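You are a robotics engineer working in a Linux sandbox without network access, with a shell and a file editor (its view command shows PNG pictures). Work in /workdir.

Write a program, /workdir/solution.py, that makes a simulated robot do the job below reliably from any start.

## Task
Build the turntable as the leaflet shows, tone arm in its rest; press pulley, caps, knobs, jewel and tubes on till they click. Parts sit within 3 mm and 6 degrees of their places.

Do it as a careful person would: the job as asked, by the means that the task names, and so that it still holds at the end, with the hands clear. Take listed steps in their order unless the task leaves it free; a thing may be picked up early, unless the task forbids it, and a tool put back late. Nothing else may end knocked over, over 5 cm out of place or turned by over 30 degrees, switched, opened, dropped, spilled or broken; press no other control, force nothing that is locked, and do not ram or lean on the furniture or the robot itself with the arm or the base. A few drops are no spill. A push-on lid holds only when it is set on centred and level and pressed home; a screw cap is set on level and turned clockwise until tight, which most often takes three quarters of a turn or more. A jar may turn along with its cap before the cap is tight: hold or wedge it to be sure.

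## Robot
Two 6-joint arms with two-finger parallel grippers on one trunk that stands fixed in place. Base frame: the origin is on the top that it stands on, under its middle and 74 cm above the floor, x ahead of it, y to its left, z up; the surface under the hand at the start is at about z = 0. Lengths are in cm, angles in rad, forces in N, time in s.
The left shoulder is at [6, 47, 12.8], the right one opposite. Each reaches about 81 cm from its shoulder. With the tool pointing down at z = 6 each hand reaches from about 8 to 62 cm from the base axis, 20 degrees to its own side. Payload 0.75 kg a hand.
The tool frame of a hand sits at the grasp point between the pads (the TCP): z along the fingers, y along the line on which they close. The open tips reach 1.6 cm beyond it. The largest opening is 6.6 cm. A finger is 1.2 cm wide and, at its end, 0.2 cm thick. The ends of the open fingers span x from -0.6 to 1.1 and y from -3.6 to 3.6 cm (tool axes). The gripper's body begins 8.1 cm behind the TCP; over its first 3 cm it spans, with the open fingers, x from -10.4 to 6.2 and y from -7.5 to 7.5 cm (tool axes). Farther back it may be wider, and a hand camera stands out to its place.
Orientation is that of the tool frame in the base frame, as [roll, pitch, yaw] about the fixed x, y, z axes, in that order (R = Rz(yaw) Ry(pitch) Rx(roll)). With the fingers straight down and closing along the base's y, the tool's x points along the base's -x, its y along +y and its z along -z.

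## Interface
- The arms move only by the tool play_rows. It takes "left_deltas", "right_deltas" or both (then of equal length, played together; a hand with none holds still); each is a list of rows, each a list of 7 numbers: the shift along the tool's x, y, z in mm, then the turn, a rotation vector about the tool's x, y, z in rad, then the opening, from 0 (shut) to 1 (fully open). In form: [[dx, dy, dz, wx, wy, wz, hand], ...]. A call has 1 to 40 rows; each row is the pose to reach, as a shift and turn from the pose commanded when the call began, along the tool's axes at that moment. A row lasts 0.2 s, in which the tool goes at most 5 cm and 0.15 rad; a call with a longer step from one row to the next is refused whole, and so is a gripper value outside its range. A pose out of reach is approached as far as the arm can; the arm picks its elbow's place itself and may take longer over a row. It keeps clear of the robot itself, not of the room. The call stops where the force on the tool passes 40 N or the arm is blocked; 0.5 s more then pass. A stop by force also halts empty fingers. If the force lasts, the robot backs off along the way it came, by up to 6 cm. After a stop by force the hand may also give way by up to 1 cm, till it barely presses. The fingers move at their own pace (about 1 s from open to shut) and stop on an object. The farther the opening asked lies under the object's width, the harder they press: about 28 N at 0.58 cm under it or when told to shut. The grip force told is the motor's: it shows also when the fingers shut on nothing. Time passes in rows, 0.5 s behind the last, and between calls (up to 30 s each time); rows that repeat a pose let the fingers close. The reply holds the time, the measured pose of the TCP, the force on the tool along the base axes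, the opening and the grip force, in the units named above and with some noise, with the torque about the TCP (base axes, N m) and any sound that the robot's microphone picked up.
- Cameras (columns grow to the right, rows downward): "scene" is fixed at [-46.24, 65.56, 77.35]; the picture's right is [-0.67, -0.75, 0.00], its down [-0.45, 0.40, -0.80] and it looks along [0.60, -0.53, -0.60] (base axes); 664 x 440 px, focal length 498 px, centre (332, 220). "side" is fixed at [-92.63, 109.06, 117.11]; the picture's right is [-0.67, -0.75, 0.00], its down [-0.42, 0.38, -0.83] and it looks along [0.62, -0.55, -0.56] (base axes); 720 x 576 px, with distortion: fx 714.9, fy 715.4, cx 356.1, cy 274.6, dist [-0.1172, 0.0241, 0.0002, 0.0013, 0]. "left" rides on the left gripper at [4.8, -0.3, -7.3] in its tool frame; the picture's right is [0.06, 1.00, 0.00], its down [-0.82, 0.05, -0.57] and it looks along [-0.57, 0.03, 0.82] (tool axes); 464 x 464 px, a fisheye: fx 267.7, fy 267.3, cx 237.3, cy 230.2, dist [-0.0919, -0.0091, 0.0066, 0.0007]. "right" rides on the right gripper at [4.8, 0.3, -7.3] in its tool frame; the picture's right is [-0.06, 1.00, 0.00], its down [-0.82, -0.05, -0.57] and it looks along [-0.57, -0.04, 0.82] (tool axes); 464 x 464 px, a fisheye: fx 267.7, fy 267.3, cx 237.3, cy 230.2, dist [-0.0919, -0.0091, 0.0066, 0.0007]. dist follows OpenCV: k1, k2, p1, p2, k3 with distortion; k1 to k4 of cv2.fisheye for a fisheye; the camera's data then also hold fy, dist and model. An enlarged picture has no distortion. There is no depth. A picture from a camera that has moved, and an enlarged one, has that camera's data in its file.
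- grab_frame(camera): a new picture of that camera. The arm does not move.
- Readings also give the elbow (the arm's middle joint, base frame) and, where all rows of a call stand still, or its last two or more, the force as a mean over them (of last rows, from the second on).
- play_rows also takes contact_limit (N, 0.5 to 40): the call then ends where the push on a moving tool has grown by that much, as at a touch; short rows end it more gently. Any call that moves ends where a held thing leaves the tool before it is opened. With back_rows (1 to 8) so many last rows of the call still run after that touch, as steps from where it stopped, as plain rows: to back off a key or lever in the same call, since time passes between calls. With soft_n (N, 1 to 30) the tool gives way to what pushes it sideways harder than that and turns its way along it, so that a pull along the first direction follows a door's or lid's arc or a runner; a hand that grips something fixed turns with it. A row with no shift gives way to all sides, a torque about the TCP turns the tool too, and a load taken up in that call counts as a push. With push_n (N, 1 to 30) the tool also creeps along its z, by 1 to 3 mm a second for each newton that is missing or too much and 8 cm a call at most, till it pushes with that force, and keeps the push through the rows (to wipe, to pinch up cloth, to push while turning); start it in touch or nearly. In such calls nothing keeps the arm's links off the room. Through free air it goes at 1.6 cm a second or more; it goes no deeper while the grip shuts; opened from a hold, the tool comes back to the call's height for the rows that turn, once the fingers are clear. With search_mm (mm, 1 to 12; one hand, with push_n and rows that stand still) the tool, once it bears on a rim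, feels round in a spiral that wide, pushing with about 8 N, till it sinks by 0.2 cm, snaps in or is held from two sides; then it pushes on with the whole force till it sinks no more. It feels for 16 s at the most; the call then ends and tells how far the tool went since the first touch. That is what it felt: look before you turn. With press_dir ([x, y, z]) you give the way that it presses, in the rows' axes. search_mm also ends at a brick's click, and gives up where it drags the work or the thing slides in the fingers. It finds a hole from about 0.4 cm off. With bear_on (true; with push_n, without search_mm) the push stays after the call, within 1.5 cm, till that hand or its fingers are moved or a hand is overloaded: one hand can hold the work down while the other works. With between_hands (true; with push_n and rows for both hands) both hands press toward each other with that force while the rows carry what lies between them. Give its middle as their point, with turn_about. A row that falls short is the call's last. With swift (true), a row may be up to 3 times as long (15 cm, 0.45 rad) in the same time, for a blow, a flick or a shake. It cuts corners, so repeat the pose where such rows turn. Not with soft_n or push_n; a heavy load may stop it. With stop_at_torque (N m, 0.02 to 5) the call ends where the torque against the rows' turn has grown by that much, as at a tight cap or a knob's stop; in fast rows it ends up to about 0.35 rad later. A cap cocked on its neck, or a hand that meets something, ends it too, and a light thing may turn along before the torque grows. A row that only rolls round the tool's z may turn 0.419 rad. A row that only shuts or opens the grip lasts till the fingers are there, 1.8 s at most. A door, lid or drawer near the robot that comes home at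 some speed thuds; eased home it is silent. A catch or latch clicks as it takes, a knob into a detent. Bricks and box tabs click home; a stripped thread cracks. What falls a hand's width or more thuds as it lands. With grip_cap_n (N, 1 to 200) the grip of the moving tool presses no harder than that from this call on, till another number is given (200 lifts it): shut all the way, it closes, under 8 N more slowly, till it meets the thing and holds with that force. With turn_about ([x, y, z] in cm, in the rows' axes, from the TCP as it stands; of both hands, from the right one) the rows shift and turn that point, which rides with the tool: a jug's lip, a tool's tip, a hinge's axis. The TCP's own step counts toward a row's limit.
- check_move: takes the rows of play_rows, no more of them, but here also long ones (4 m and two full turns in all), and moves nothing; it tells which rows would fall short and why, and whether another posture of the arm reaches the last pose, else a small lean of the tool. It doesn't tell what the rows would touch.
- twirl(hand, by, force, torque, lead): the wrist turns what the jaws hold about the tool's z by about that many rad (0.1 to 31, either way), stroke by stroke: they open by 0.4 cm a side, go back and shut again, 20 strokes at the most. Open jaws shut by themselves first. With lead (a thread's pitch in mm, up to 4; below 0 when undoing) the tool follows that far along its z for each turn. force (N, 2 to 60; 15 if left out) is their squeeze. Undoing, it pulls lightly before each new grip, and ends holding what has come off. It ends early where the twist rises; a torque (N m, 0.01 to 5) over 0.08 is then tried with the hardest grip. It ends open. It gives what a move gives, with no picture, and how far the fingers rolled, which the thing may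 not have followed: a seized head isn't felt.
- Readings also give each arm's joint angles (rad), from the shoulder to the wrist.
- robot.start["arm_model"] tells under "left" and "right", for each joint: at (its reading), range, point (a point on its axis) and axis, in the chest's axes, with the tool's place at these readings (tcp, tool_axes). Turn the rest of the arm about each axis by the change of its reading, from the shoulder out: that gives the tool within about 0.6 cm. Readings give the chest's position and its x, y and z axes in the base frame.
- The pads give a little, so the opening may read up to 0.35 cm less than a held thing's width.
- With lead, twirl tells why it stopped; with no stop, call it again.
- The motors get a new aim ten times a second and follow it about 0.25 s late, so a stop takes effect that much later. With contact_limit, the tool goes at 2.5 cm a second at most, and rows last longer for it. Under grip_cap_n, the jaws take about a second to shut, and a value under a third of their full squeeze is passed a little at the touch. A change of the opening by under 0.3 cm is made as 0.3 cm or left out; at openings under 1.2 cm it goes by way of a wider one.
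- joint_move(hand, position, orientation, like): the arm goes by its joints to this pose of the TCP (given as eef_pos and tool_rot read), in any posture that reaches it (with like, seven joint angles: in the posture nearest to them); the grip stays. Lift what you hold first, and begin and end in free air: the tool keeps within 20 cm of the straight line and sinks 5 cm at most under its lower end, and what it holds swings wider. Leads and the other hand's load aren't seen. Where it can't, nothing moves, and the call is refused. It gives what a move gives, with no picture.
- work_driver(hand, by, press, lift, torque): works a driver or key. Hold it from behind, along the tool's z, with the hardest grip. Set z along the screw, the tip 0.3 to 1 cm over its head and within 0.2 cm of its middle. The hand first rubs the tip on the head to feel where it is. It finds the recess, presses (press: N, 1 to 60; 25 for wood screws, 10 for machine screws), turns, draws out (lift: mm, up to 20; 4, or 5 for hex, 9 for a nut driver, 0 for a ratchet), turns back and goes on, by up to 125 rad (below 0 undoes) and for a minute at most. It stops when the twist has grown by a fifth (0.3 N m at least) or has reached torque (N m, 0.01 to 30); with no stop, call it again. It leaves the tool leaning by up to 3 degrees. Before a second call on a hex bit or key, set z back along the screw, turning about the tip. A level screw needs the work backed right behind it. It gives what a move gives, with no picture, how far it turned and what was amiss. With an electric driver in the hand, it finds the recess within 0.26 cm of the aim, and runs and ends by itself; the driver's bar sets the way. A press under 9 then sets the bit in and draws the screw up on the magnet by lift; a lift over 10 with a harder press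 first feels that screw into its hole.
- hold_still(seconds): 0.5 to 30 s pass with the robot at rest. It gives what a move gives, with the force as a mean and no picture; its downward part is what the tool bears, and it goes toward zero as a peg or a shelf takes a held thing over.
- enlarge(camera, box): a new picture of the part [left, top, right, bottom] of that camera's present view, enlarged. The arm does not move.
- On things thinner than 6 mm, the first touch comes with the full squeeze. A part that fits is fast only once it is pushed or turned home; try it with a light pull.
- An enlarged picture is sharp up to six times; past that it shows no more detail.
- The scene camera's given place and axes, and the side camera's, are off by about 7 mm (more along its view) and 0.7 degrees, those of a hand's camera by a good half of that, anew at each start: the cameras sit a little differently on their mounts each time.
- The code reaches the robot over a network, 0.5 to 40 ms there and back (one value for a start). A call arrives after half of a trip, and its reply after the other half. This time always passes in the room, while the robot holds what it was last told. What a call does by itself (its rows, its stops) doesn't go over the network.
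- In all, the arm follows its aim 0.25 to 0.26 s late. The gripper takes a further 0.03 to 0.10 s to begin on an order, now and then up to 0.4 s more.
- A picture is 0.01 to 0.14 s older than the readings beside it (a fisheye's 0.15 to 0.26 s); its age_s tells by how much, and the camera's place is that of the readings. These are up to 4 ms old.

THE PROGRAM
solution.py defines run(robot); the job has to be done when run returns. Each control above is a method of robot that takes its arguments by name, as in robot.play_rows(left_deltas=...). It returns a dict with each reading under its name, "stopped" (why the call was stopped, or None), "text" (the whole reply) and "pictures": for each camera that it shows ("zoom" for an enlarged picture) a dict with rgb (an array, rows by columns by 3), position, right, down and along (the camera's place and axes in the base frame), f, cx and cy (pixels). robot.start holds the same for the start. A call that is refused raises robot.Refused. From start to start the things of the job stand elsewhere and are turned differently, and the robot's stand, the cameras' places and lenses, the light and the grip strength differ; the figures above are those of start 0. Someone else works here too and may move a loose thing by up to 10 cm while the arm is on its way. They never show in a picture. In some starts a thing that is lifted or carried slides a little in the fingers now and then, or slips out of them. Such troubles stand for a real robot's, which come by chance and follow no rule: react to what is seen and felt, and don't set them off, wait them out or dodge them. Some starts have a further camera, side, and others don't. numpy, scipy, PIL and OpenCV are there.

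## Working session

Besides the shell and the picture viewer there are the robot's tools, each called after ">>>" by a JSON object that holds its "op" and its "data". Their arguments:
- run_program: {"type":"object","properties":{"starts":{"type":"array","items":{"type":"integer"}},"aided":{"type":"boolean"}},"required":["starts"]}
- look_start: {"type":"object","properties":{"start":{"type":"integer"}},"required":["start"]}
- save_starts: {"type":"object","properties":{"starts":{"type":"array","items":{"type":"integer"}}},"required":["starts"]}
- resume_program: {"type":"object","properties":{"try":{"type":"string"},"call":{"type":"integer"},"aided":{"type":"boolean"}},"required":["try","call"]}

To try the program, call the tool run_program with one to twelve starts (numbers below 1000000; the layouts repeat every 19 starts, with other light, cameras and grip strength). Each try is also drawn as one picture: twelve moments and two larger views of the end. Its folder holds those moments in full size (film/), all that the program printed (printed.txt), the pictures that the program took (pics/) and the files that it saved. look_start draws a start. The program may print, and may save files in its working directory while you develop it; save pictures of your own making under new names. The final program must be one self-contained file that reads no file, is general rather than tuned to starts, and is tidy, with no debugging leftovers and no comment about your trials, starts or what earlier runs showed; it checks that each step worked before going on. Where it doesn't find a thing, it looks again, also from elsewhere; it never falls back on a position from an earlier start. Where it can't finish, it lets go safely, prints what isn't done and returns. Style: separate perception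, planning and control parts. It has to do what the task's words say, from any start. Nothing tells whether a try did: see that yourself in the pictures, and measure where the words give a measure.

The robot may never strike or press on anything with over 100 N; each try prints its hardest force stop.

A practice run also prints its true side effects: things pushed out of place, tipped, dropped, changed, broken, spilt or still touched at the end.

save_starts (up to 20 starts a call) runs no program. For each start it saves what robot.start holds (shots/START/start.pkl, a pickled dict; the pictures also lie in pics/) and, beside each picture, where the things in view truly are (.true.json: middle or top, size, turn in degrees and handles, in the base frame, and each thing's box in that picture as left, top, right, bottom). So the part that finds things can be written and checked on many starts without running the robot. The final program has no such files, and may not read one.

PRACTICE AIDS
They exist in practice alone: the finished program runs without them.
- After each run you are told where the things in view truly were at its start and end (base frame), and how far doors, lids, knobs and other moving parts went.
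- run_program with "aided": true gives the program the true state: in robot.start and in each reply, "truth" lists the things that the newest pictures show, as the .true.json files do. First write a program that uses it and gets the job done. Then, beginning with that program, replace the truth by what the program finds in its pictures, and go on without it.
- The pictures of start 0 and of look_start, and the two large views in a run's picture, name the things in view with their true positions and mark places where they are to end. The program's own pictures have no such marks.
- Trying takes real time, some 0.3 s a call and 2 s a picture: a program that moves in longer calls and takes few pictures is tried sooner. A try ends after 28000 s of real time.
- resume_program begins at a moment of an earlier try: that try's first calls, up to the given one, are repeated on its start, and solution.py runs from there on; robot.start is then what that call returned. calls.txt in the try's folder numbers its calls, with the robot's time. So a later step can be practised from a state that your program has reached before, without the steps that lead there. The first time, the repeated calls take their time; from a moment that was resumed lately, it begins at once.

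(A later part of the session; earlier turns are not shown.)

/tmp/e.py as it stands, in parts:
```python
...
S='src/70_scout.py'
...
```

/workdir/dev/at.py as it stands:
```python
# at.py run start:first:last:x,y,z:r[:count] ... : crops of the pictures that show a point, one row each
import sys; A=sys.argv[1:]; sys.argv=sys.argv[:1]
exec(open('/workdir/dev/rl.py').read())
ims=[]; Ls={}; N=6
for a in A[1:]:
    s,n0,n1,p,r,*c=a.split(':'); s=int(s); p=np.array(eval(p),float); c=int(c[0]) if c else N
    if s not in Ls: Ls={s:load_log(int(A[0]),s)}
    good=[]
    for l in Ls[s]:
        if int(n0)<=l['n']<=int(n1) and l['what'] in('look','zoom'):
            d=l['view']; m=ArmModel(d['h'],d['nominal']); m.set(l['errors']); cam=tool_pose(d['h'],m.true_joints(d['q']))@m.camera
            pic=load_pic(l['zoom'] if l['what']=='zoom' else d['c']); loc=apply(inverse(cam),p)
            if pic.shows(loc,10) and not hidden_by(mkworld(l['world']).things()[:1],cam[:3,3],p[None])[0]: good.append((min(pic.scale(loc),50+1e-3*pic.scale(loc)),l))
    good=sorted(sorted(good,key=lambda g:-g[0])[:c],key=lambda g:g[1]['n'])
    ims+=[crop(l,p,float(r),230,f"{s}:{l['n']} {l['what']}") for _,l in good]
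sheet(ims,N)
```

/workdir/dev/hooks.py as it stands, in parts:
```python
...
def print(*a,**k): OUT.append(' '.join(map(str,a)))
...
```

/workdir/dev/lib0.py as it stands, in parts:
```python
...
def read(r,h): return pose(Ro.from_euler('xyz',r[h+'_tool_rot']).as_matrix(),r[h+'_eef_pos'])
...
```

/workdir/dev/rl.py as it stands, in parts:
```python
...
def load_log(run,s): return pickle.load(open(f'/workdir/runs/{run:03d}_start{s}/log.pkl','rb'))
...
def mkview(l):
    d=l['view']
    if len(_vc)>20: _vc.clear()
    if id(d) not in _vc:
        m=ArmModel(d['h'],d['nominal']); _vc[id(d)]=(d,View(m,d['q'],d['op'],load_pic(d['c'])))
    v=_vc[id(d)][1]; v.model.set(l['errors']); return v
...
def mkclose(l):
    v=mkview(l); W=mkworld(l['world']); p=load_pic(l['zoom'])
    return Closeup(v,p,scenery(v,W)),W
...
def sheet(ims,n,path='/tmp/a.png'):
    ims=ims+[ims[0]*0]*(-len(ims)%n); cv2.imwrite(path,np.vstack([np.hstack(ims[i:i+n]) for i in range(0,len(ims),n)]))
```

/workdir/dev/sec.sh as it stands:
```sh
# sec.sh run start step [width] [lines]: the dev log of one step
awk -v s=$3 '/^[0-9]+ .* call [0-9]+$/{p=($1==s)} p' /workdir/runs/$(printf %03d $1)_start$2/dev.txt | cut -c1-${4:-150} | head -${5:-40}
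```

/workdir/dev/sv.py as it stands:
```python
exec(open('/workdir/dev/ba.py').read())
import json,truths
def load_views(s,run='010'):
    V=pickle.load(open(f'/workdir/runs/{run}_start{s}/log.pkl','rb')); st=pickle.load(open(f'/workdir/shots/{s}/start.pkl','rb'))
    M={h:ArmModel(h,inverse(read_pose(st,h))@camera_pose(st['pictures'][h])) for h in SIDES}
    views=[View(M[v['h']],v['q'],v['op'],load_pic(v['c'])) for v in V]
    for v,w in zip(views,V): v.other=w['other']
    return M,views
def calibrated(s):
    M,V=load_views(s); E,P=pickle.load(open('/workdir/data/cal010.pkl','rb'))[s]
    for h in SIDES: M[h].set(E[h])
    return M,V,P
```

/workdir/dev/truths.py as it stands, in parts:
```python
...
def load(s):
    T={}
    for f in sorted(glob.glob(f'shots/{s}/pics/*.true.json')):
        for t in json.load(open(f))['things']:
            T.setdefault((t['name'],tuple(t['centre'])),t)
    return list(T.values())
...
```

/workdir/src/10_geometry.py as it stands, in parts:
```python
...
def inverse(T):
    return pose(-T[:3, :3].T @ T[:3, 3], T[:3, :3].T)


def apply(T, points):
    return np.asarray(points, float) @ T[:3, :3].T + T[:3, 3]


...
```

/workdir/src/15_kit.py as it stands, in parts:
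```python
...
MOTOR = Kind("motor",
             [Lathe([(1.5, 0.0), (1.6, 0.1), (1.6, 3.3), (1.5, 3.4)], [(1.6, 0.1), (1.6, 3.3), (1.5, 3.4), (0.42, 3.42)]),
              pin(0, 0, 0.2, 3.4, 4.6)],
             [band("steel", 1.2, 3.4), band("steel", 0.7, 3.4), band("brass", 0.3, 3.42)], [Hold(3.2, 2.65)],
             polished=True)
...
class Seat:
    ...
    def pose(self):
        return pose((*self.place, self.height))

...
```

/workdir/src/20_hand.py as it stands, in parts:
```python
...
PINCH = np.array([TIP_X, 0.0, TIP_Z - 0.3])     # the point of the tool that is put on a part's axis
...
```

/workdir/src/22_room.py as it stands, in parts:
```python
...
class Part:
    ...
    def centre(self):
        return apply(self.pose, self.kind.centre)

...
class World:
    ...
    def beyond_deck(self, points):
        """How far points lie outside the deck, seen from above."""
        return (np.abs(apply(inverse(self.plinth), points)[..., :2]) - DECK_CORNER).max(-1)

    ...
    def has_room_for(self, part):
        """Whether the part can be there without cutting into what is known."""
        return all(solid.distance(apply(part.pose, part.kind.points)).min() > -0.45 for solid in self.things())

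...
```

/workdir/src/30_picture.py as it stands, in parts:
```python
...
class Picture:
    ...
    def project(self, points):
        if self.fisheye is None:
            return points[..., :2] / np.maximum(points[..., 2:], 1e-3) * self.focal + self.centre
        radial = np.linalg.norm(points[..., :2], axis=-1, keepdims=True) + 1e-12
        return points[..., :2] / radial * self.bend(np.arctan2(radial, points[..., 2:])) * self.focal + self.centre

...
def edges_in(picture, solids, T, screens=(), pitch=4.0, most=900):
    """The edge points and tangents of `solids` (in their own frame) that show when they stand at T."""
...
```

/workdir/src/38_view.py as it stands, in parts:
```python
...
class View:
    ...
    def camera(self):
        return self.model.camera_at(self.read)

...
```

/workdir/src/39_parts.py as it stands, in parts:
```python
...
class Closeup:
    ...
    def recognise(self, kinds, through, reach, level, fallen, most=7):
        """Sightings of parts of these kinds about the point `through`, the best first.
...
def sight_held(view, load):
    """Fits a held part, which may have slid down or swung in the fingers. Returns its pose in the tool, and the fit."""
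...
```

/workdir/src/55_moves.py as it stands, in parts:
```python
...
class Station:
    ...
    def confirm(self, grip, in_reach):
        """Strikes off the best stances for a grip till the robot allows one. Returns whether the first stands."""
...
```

View /tmp/a.png

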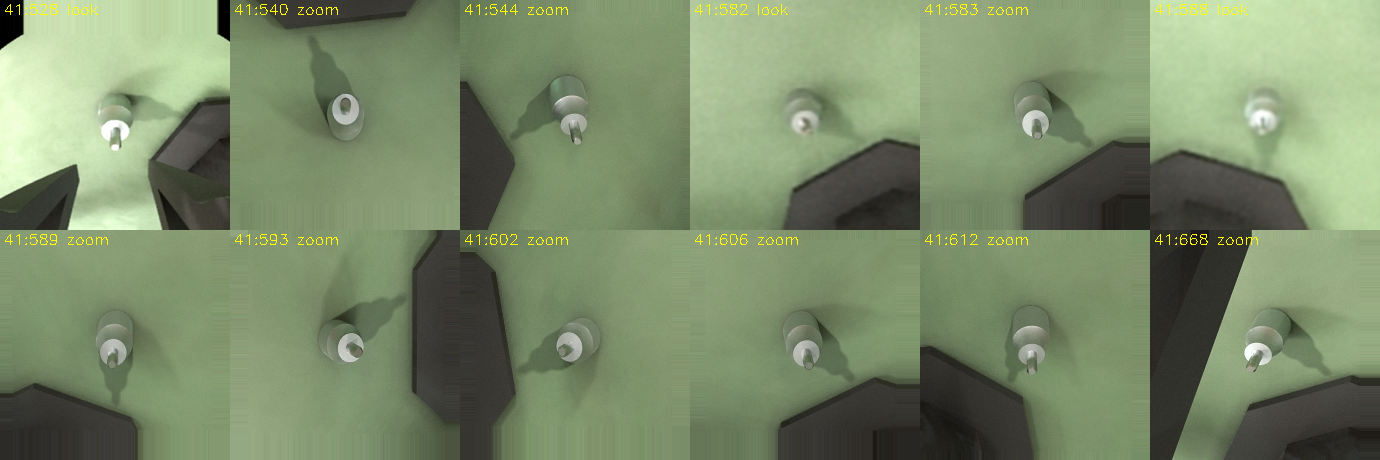

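```bash
cd /workdir && grep -n "def viewpoints" -A32 src/50_routes.py; dev/sec.sh 37 44 0 120 400 | grep -v "hint\|verdict\|^ down\|^ held" | head -30; python3 dev/at.py 37 41:670:680:48.5,-5,1.3:5:3 41:556:566:45.3,15.5,6:5:3 44:112:140:42.6,5,1.6:4:6 44:150:181:42.6,5,1.6:4:6
```

```text
164:def viewpoints(obstacles, camera, target, distances, leans=(-0.25, 0.0, 0.2, 0.4, 0.6), rolls=(0, 90, -90, 160, -160)):
165-    """Joint angles at which the hand's camera has `target` in the clear part of its picture."""
166-    side, hull = obstacles.side, bare_hull(FULL_OPENING)
167-    for distance, lean, roll in itertools.product(distances, leans, rolls):
168-        turn = hand_down(target, heading_to(side, target), lean)[:3, :3] @ rot_z(math.radians(roll))
169-        q = joints_for(side, pose(target - turn @ (camera[:3, 3] + distance * unit(np.array([-0.15, 0.0, 1.0]))), turn))
170-        if within_limits(q) and q[2] < 2.55 and obstacles.gap(q, hull) > CRUISE_GAP - 1e-6:
171-            yield q
172-
173-
174-class Coverage:
175-    """How badly each place on the table still needs to be looked at."""
176-
177-    def __init__(self, world, about=None):
178-        self.world = world
179-        self.cells = level_grid(((-6.0, 72.0), TABLE_AREA[1]), 2.0, 1.0)
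180-        if about is None:
181-            self.need = np.where(inside(self.cells, ((1.0, 62.0), (-66.0, 72.0))), 1.0, 0.1)
182-        else:
183-            self.need = 0.003 + np.exp(-((self.cells - about)[..., :2] ** 2).sum(-1) / 300)
184-        self.tried = []
185-
186-    def open_need(self):
187-        flat = self.cells.reshape(-1, 3)
188-        taken = np.min([solid.distance(flat - 0.7 * UP) for solid in self.world.furniture() + BASE_PLATES
189-                        + self.world.things()], 0) < 0.0
190-        return self.need * ~taken.reshape(self.need.shape) * inside(self.cells, self.world.table, 3.0)
191-
192-    def quality(self, view, q, solids):
193-        """How well each cell would show to the camera of `view` at these joint angles, 0 to 1."""
194-        camera = tool_pose(view.side, q) @ view.model.camera
195-        to_eye = camera[:3, 3] - self.cells
196-        worth = np.clip(4 * unit(to_eye)[..., 2] - 2.3, 0, 1) * np.clip((66 - np.linalg.norm(to_eye, axis=-1)) / 15, 0, 1)
0 motor call 57
 move  left 0 12 up seat [43.91, 4.52, 2.32] cost 1.43 cpu 2
 hover 0.61 [43.94, 4.28, 2.35]
   ! 65 insert stopped in row 7 (left hand): the held thing left the tool; the commanded pose is now the  None
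motor: the left hand does not hold the part; trying again
   jump left 68 [-0.16, 0.3, -0.8, 0.17, 0.79, -0.09]
 search search_deck ['motor'] -> ['motor'] calls 31
 search find_again ['motor'] -> [] calls 94
 move  left 0 -30 ly relay [41.05, 5.41, 1.62] cost 6.65 cpu 39
 hover 0.29 [42.0, 5.38, 1.58]
motor: the left hand does not hold the part; trying again
 search find_again ['motor'] -> [] calls 10
 move  left 0 90 ly relay [42.63, 4.99, 1.66] cost 5.26 cpu 7
 hover 0.63 [42.63, 4.97, 1.62]
 move  left 0 45 ly seat [22.0, 9.02, 6.2] cost 4.13 cpu 2
 hover 0.45 [22.12, 8.97, 6.21]
motor: it does not go onto its seat; trying again
 move  left 0 -45 ly seat [22.1, 8.91, 6.2] cost 4.18 cpu 2
 hover 0.46 [22.15, 9.2, 6.26]
motor: it does not go onto its seat; trying again
 move  left 0 -40 ly seat [22.13, 9.18, 6.2] cost 4.19 cpu 2
 hover 0.46 [22.12, 9.15, 6.3]
motor: it does not go onto its seat; trying again
 move  left 0 50 ly seat [22.23, 9.42, 6.2] cost 4.21 cpu 2
 hover 0.45 [22.67, 9.83, 6.08]
motor: it does not go onto its seat; trying again
 move  left 0 -50 ly seat [22.57, 9.62, 6.2] cost 4.25 cpu 2
 hover 0.44 [22.37, 9.17, 6.24]
   ! 566 insert stopped in row 16 (left hand): the held thing left the tool; the commanded pose is now the None
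motor: the left hand does not hold the part; trying again
```

View /tmp/a.png

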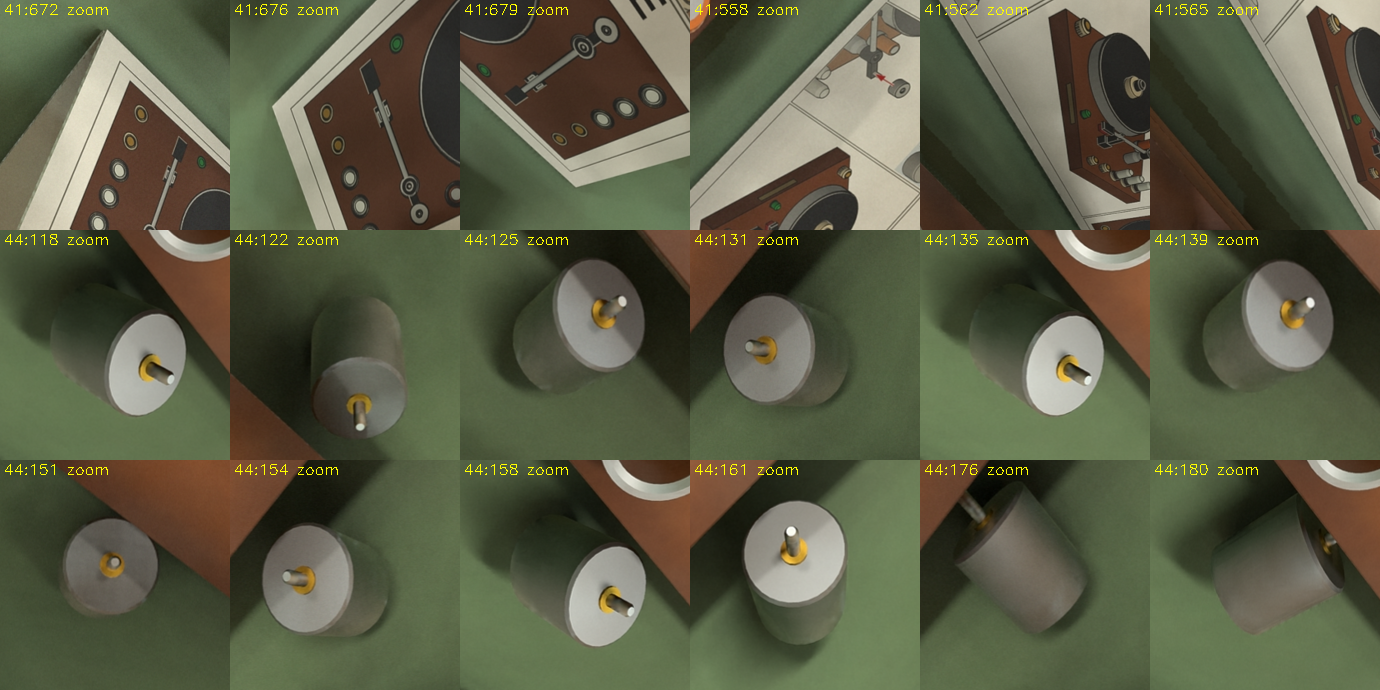

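```bash
cd /workdir && sed -n 110,200p src/38_view.py; cat > /tmp/t.py <<'E'
import sys; sys.argv=['x']
exec(open('/workdir/dev/rl.py').read())
L=load_log(37,44)
for l in L:
    if l['what']=='zoom' and l['n'] in(118,122,125,131,151):
        c,W=mkclose(l); S=c.recognise([MOTOR],l['point'],1.5,0.0,[MOTOR],50)
        up=[s for s in S if s.part.pose[2,2]>.9]; s2=c.confirm(Part(MOTOR,pose((41.3,5.2,0))),1.5)
        print(l['n'],l['point'].round(1),[(x.part.centre.round(1).tolist(),round(x.edges,2),round(x.colours,2),round(x.ground,2),round(x.score,2),W.has_room_for(x.part)) for x in [S[0],up[0],s2]], W.beyond_deck(s2.part.centre))
for s in range(36,48):
    l=[l for l in load_log(37,s) if l['what']=='step'][0]; print(s,s%19,l['world']['stand'][[0,4],:2].round(1).tolist(),np.round(l['world']['table']).tolist())
WS=pickle.load(open('/workdir/data/worlds.pkl','rb'))
print([(k,WS[k]['stand'][[0,4],:2].round().tolist()) for k in [17,18]+list(range(10))])
E
python3 /tmp/t.py;  dev/sec.sh 37 44 0 150 30 | grep hint
```

```text
    return np.stack(np.broadcast_arrays(x[:, None], y[None, :], height), -1)


def best_placing(votes, grid, pattern, yaws):
    """The score and pose at which `pattern(x, y)` gathers most votes on a level grid."""
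    cell = grid[1, 0, 0] - grid[0, 0, 0]
    x, y = np.meshgrid(*[np.arange(-26.0, 26.01, cell)] * 2, indexing="ij")
    placings = []
    for yaw in yaws:
        c, s = math.cos(yaw), math.sin(yaw)
        scores = cv2.filter2D(votes, -1, pattern(x * c + y * s, y * c - x * s), borderType=cv2.BORDER_CONSTANT)
        best = np.unravel_index(np.argmax(scores), scores.shape)
        placings.append((scores[best] * cell ** 2, pose(grid[best], rot_z(yaw))))
    return max(placings, key=lambda placing: placing[0])


def sight_fingers(view, pictures):
    """Where the fingertips show: the tool's pose in the camera's frame."""
    solids, expected = fingers(round(view.opening, 2))[:2], inverse(view.model.camera)
    start = sweep(pictures[0], solids, expected, 0.9 * pictures[0].scale(expected[:3, 3]), slack=3)[1]
    start = pose(start[:3, 3], expected[:3, :3])
    return fit_edges(pictures, solids, start, firmness(0.35, 0.35), reaches=(12, 8, 5, 3, 2, 2), expected=expected)


def on_table(plinth):
    """A sighted pose of the plinth, set level on the table."""
    return pose((*plinth[:2, 3], DECK_HEIGHT), rot_z(yaw_of(plinth)))


def sight_plinth(view, solids, plinth, doubt, screens=()):
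    """Fit the plinth near the pose `plinth`, which may be off by `doubt` cm."""
    picture, screens = view.picture, [view.hand, *screens]
    expected = inverse(view.camera) @ plinth
    pixels = doubt * picture.scale(expected[:3, 3])
    starts = [expected @ pose(rotation=rot_z(turn)) for turn in np.radians([0, -3, 3, -6, 6]) if abs(turn) < 0.04 * doubt]
    swept = sorted((sweep(picture, solids, start, pixels, screens, slack=3) for start in starts), key=lambda s: -s[0])
    fits = [fit_edges([picture], solids, start, firmness(doubt, 1.5 * doubt), screens, (10, 8, 6, 4, 3, 2, 2))
            for _, start in swept[:2]]
    return max(fits, key=lambda fit: fit.support)


def sight_seat(view, solids, plinth, seat, screens):
    """Fit the plinth from close by, where it is already known within a few millimetres. Returns its pose and the fit."""
    local = pose((*seat.place, 0.0))
    solids, back = moved(solids, inverse(local)), inverse(view.camera)
    expected = back @ plinth @ local
    prior = in_axes(back[:3, :3], firmness((0.7, 0.7, 0.15), (0.3, 0.3, 1.5)))
    start = sweep(view.picture, solids, expected, 1.2 * view.picture.scale(expected[:3, 3]), screens, slack=3)[1]
    fits = [fit_edges([view.picture], solids, at, prior, screens, (10, 7, 5, 3, 2, 2), expected) for at in (start, expected)]
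    fit = max(fits, key=lambda fit: fit.support)
    return view.camera @ fit.pose @ inverse(local), fit


def discover_plinth(view, solids):
    """Look for the plinth's wooden deck anywhere on the table. Returns the best fit."""
    def deck(x, y):
        out = np.maximum(np.abs(x) - 17, np.abs(y) - 11)
        return (out < 0) - 0.5 * ((out > 0) & (out < 4))

    grid = level_grid(((-6.0, 66.0), (-50.0, 50.0)), 0.5, DECK_HEIGHT)
    wood = np.where(view.hues(view.picture)[..., 0] > 0.45, 1.0, -1.0 * ~view.odd)
    at = best_placing(view.sample(wood * view.clear, grid), grid, deck, np.radians(np.arange(0, 180, 4)))[1]
    return max((sight_plinth(view, solids, at @ pose(rotation=rot_z(turn)), 3.0) for turn in (0, math.pi)),
               key=lambda fit: fit.support)


def map_table(world, views):
    """Sets how far the table reaches and where the leaflet stands, from where these views show bare table."""
    def stand_foot(x, y):
        beside = np.maximum(-x, np.abs(y) - 21)
        return (x < 6) * ((beside < 0) - 1.0 * ((beside > 0) & (beside < 3)))

    grid = level_grid(TABLE_AREA, 0.5)
    bare, odd = np.zeros(grid.shape[:2], bool), np.zeros(grid.shape[:2], bool)
    for view in views:
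        steep = unit(view.camera[:3, 3] - grid)[..., 2] > 0.45
        open_to_view = view.clear & ~view.covered(world.things(), 4)
        bare |= steep & (view.sample(open_to_view & ~view.odd, grid) > 0.9)
        odd |= steep & (view.sample(open_to_view & view.odd, grid) > 0.9)
    bare = cv2.morphologyEx(bare.astype(np.uint8), cv2.MORPH_OPEN, disc(3)) > 0
    world.table = tuple((min(low, seen.min(initial=0.0)), max(high, seen.max(initial=0.0)))
                        for (low, high), seen in zip(SAFE_AREA, grid[bare].T))
    votes = np.where(bare, -1.0, odd) * inside(grid, ((38.0, world.table[0][1] - 2), world.table[1]))
    score, at = best_placing(votes.astype(np.float32), grid, stand_foot, np.radians(np.arange(-12, 12.1, 1.0)))
    if score > 280:
        world.stand = LEAFLET_STAND.moved(at)


118 [41.8  5.4  1.6] [([42.5, 6.0, 1.6], 0.38, 0.69, 0.75, 0.52, True), ([41.9, 5.1, 2.3], 0.07, 0.63, 0.73, 0.22, True), ([41.9, 5.1, 2.3], 0.07, 0.63, 0.73, 0.22, True)] 3.072766900842314
122 [41.8  5.4  1.6] [([41.8, 3.5, 1.6], 0.25, 0.86, 0.81, 0.45, True), ([41.8, 4.1, 2.3], 0.09, 0.64, 0.84, 0.26, True), ([41.9, 4.1, 2.3], 0.09, 0.62, 0.84, 0.25, True)] 3.021420874551179
125 [41.8  5.4  1.6] [([41.5, 4.8, 2.3], 0.23, 0.64, 0.47, 0.36, True), ([41.5, 4.8, 2.3], 0.23, 0.64, 0.47, 0.36, True), ([41.5, 4.8, 2.3], 0.22, 0.64, 0.49, 0.36, True)] 2.691096728087995
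131 [41.2  4.9  2.3] [([41.7, 4.1, 1.6], 0.29, 0.82, 0.64, 0.46, True), ([41.2, 4.6, 2.3], 0.12, 0.84, 0.52, 0.28, True), ([41.2, 4.6, 2.3], 0.12, 0.84, 0.52, 0.28, True)] 2.388043470584467
151 [43.2  4.6  1. ] [([42.0, 4.7, 1.6], 0.29, 0.76, 0.73, 0.47, True), ([41.2, 4.8, 2.3], 0.22, 0.86, 0.61, 0.4, True), ([41.2, 4.8, 2.3], 0.22, 0.86, 0.61, 0.4, True)] 2.3536446060779177
36 17 [[53.1, -12.7], [53.9, 29.7]] [[-8.0, 74.0], [-62.0, 78.0]]
37 18 [[51.4, -15.7], [53.6, 26.7]] [[-7.0, 74.0], [-62.0, 78.0]]
38 0 [[52.4, -13.2], [51.6, 29.2]] [[-10.0, 74.0], [-62.0, 78.0]]
39 1 [[53.6, -22.7], [54.4, 19.7]] [[-7.0, 74.0], [-72.0, 68.0]]
40 2 [[54.1, -22.7], [54.9, 19.7]] [[-6.0, 74.0], [-72.0, 68.0]]
41 3 [[46.1, -7.2], [46.9, 35.2]] [[-10.0, 69.0], [-56.0, 83.0]]
42 4 [[52.3, -14.7], [53.7, 27.7]] [[-7.0, 74.0], [-62.0, 74.0]]
43 5 [[54.1, -23.2], [54.9, 19.2]] [[-8.0, 75.0], [-68.0, 68.0]]
44 6 [[52.9, -20.2], [52.1, 22.2]] [[-6.0, 74.0], [-72.0, 68.0]]
45 7 [[53.6, -12.7], [54.4, 29.7]] [[-7.0, 74.0], [-62.0, 78.0]]
46 8 [[53.9, -7.2], [53.1, 35.2]] [[-8.0, 76.0], [-62.0, 78.0]]
47 9 [[53.6, -13.2], [54.4, 29.2]] [[-6.0, 74.0], [-62.0, 78.0]]
[(17, [[53.0, -13.0], [54.0, 30.0]]), (18, [[51.0, -16.0], [54.0, 27.0]]), (0, [[53.0, -14.0], [51.0, 28.0]]), (1, [[54.0, -23.0], [54.0, 20.0]]), (2, [[55.0, -23.0], [55.0, 20.0]]), (3, [[46.0, -7.0], [47.0, 35.0]]), (4, [[53.0, -15.0], [53.0, 27.0]]), (5, [[54.0, -24.0], [55.0, 19.0]]), (6, [[53.0, -21.0], [52.0, 22.0]]), (7, [[54.0, -13.0], [54.0, 30.0]]), (8, [[54.0, -7.0], [54.0, 36.0]]), (9, [[54.0, -14.0], [54.0, 29.0]])]
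  hint arm pillar t0 [41.3, 5.3, 2.9]  e0.31 c0.88 g0.41=0.44 call 73
  hint motor t90 [39.5, 6.5, 6.1]  e0.32 c0.79 g0.95=0.53 call 83
  hint motor t90 [41.8, 5.4, 1.6]  e0.23 c0.78 g0.69=0.42 call 115
  hint motor t0 [41.2, 4.9, 2.3]  e0.28 c0.79 g0.47=0.42 call 128
  hint arm pillar t0 [41.6, 5.4, 2.9]  e0.27 c0.75 g0.49=0.41 call 143
  hint motor t90 [42.0, 4.7, 1.6]  e0.29 c0.76 g0.73=0.47 call 151
  hint motor t90 [42.6, 5.0, 1.6]  e0.41 c0.88 g0.67=0.57 call 173
```

```bash
cd /workdir; dev/sec.sh 37 44 0 130 400 | grep -v "hint\|verdict" | sed -n '13,50p;95,130p'; cat > /tmp/t.py <<'E'
import sys; sys.argv=['x']
exec(open('/workdir/dev/rl.py').read())
L=load_log(37,44); ims=[]; last=None
for l in L:
    if l['what']=='look' and l['step']==0 and l['n']>181 and l.get('phase')!=last:
        last=l.get('phase'); v=mkview(l); p=apply(v.camera@inverse(v.model.camera),PINCH+[0,0,1.5]); im=np.clip(v.picture.rgb[...,::-1],0,255).astype(np.uint8).copy()
        im=cv2.resize(im,None,fx=2,fy=2,interpolation=cv2.INTER_CUBIC)
        if l['load']:
            T=inverse(v.model.camera)@sight_held(v,Part(MOTOR,l['load'][1]))[0]
            for u in v.picture.project(apply(T,edges_in(v.picture,MOTOR.solids,T,[v.hand])[0])): cv2.circle(im,tuple((2*u+1).astype(int).tolist()),1,(0,0,255),-1)
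        im=cv2.resize(im[200:700,220:720],(340,340),interpolation=cv2.INTER_AREA); cv2.putText(im,f"{l['n']} {last}",(3,14),0,0.5,(0,255,255),1); ims.append(im)
sheet(ims[1:9],4)
E
python3 /tmp/t.py
```

```text
 move  left 0 90 ly relay [42.63, 4.99, 1.66] cost 5.26 cpu 7
 hover 0.63 [42.63, 4.97, 1.62]
 held 0.32 [-0.01, -0.02, 0.0] [0.0, 0.0, 0.0]
 move  left 0 45 ly seat [22.0, 9.02, 6.2] cost 4.13 cpu 2
 hover 0.45 [22.12, 8.97, 6.21]
 held 0.33 [0.02, -0.0, -0.0] [0.0, 1.0, -0.0]
 down [0.04, -0.05, 2.78] [2.06, 2.05, 1.69, 1.11, 1.11, 1.09, 1.1] [-0.13, 0.01]
 held 0.25 [-0.08, -0.0, -0.02] [-0.0, -1.0, 0.0]
 down [-0.0, 0.07, 2.73] [2.32, 1.99, 1.2, 1.18, 1.16, 1.15] [-0.13, 0.05]
 held 0.29 [0.15, 0.01, 0.03] [0.0, -2.0, -0.0]
 down [-0.01, 0.03, 2.75] [2.51, 2.02, 1.27, 1.24, 1.21, 1.18] [-0.27, 0.04]
 held 0.28 [-0.12, -0.01, 0.02] [-0.0, -1.0, 0.0]
 down [0.01, -0.03, 2.82] [2.53, 2.16, 2.27, 1.92] [-0.6, 0.16]
 held 0.33 [-0.53, 0.03, 0.32] [-0.0, -11.0, 0.0]
 down [0.06, -0.01, 2.8] [2.11, 1.81, 1.09, 1.07, 1.08, 1.06] [-0.08, 0.06]
 held 0.34 [-0.45, 0.01, 0.24] [-0.0, -8.0, 0.0]
 down [0.01, -0.01, 2.64] [2.0, 1.19, 1.06, 1.06, 1.05] [-0.02, -0.15]
 held 0.41 [-0.0, 0.0, -0.08] [0.0, -1.0, -0.0]
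 down [-0.03, 0.05, 2.75] [1.95, 1.13, 1.12, 1.07, 1.05] [-0.05, 0.11]
motor: it does not go onto its seat; trying again
 held 0.25 [0.45, -0.01, -0.2] [0.0, 8.0, -0.0]
 move  left 0 -45 ly seat [22.1, 8.91, 6.2] cost 4.18 cpu 2
 hover 0.46 [22.15, 9.2, 6.26]
 held 0.39 [-0.08, -0.0, -0.01] [0.0, -1.0, 0.0]
 down [0.0, 0.05, 2.71] [2.05, 2.04, 1.27, 1.15, 1.13, 1.11, 1.07] [0.07, -0.01]
 held 0.37 [0.08, -0.01, -0.01] [0.0, 1.0, 0.0]
 down [0.0, -0.01, 2.92] [2.04, 1.19, 1.14, 1.14, 1.11] [0.05, -0.03]
 held 0.37 [0.05, -0.01, -0.01] [0.0, 1.0, 0.0]
 down [0.02, 0.04, 2.88] [2.0, 1.45, 1.38, 1.32, 1.27] [0.05, -0.02]
 held 0.4 [-0.4, -0.02, -0.44] [0.0, -11.0, 0.0]
 down [-0.01, 0.13, 2.61] [2.4, 2.34] [0.06, -0.1]
 held 0.38 [0.04, 0.02, 0.04] [-0.0, 1.0, -0.0]
 down [-0.02, -0.07, 2.91] [2.56, 2.5] [-0.02, 0.04]
 held 0.4 [-0.02, -0.01, -0.03] [-0.0, -1.0, -0.0]
 down [-0.02, 0.03, 2.91] [2.52, 2.5] [-0.09, -0.06]
 held 0.4 [0.02, 0.03, 0.01] [-0.0, 0.0, -0.0]
 down [-0.03, -0.02, 2.91] [2.38, 2.38] [0.07, 0.1]
motor: it does not go onto its seat; trying again
 move  left 0 35 ly seat [27.21, 10.89, 6.13] cost 4.84 cpu 8
 hover 0.51 [27.25, 10.91, 6.3]
 held 0.47 [0.06, 0.04, -0.06] [-0.0, 1.0, 0.0]
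 down [-0.03, 0.0, 2.64] [1.93, 0.97, 0.2] [0.06, -0.11]
 press 0,1,6 (6,-11,20)  2,-1,6 (-1,-8,15)  1,0,0 (-1,-10,15)  
 after 0.54 0.31 [-0.01, -0.02, 0.18] [1.0, -0.0, 0.0]
```

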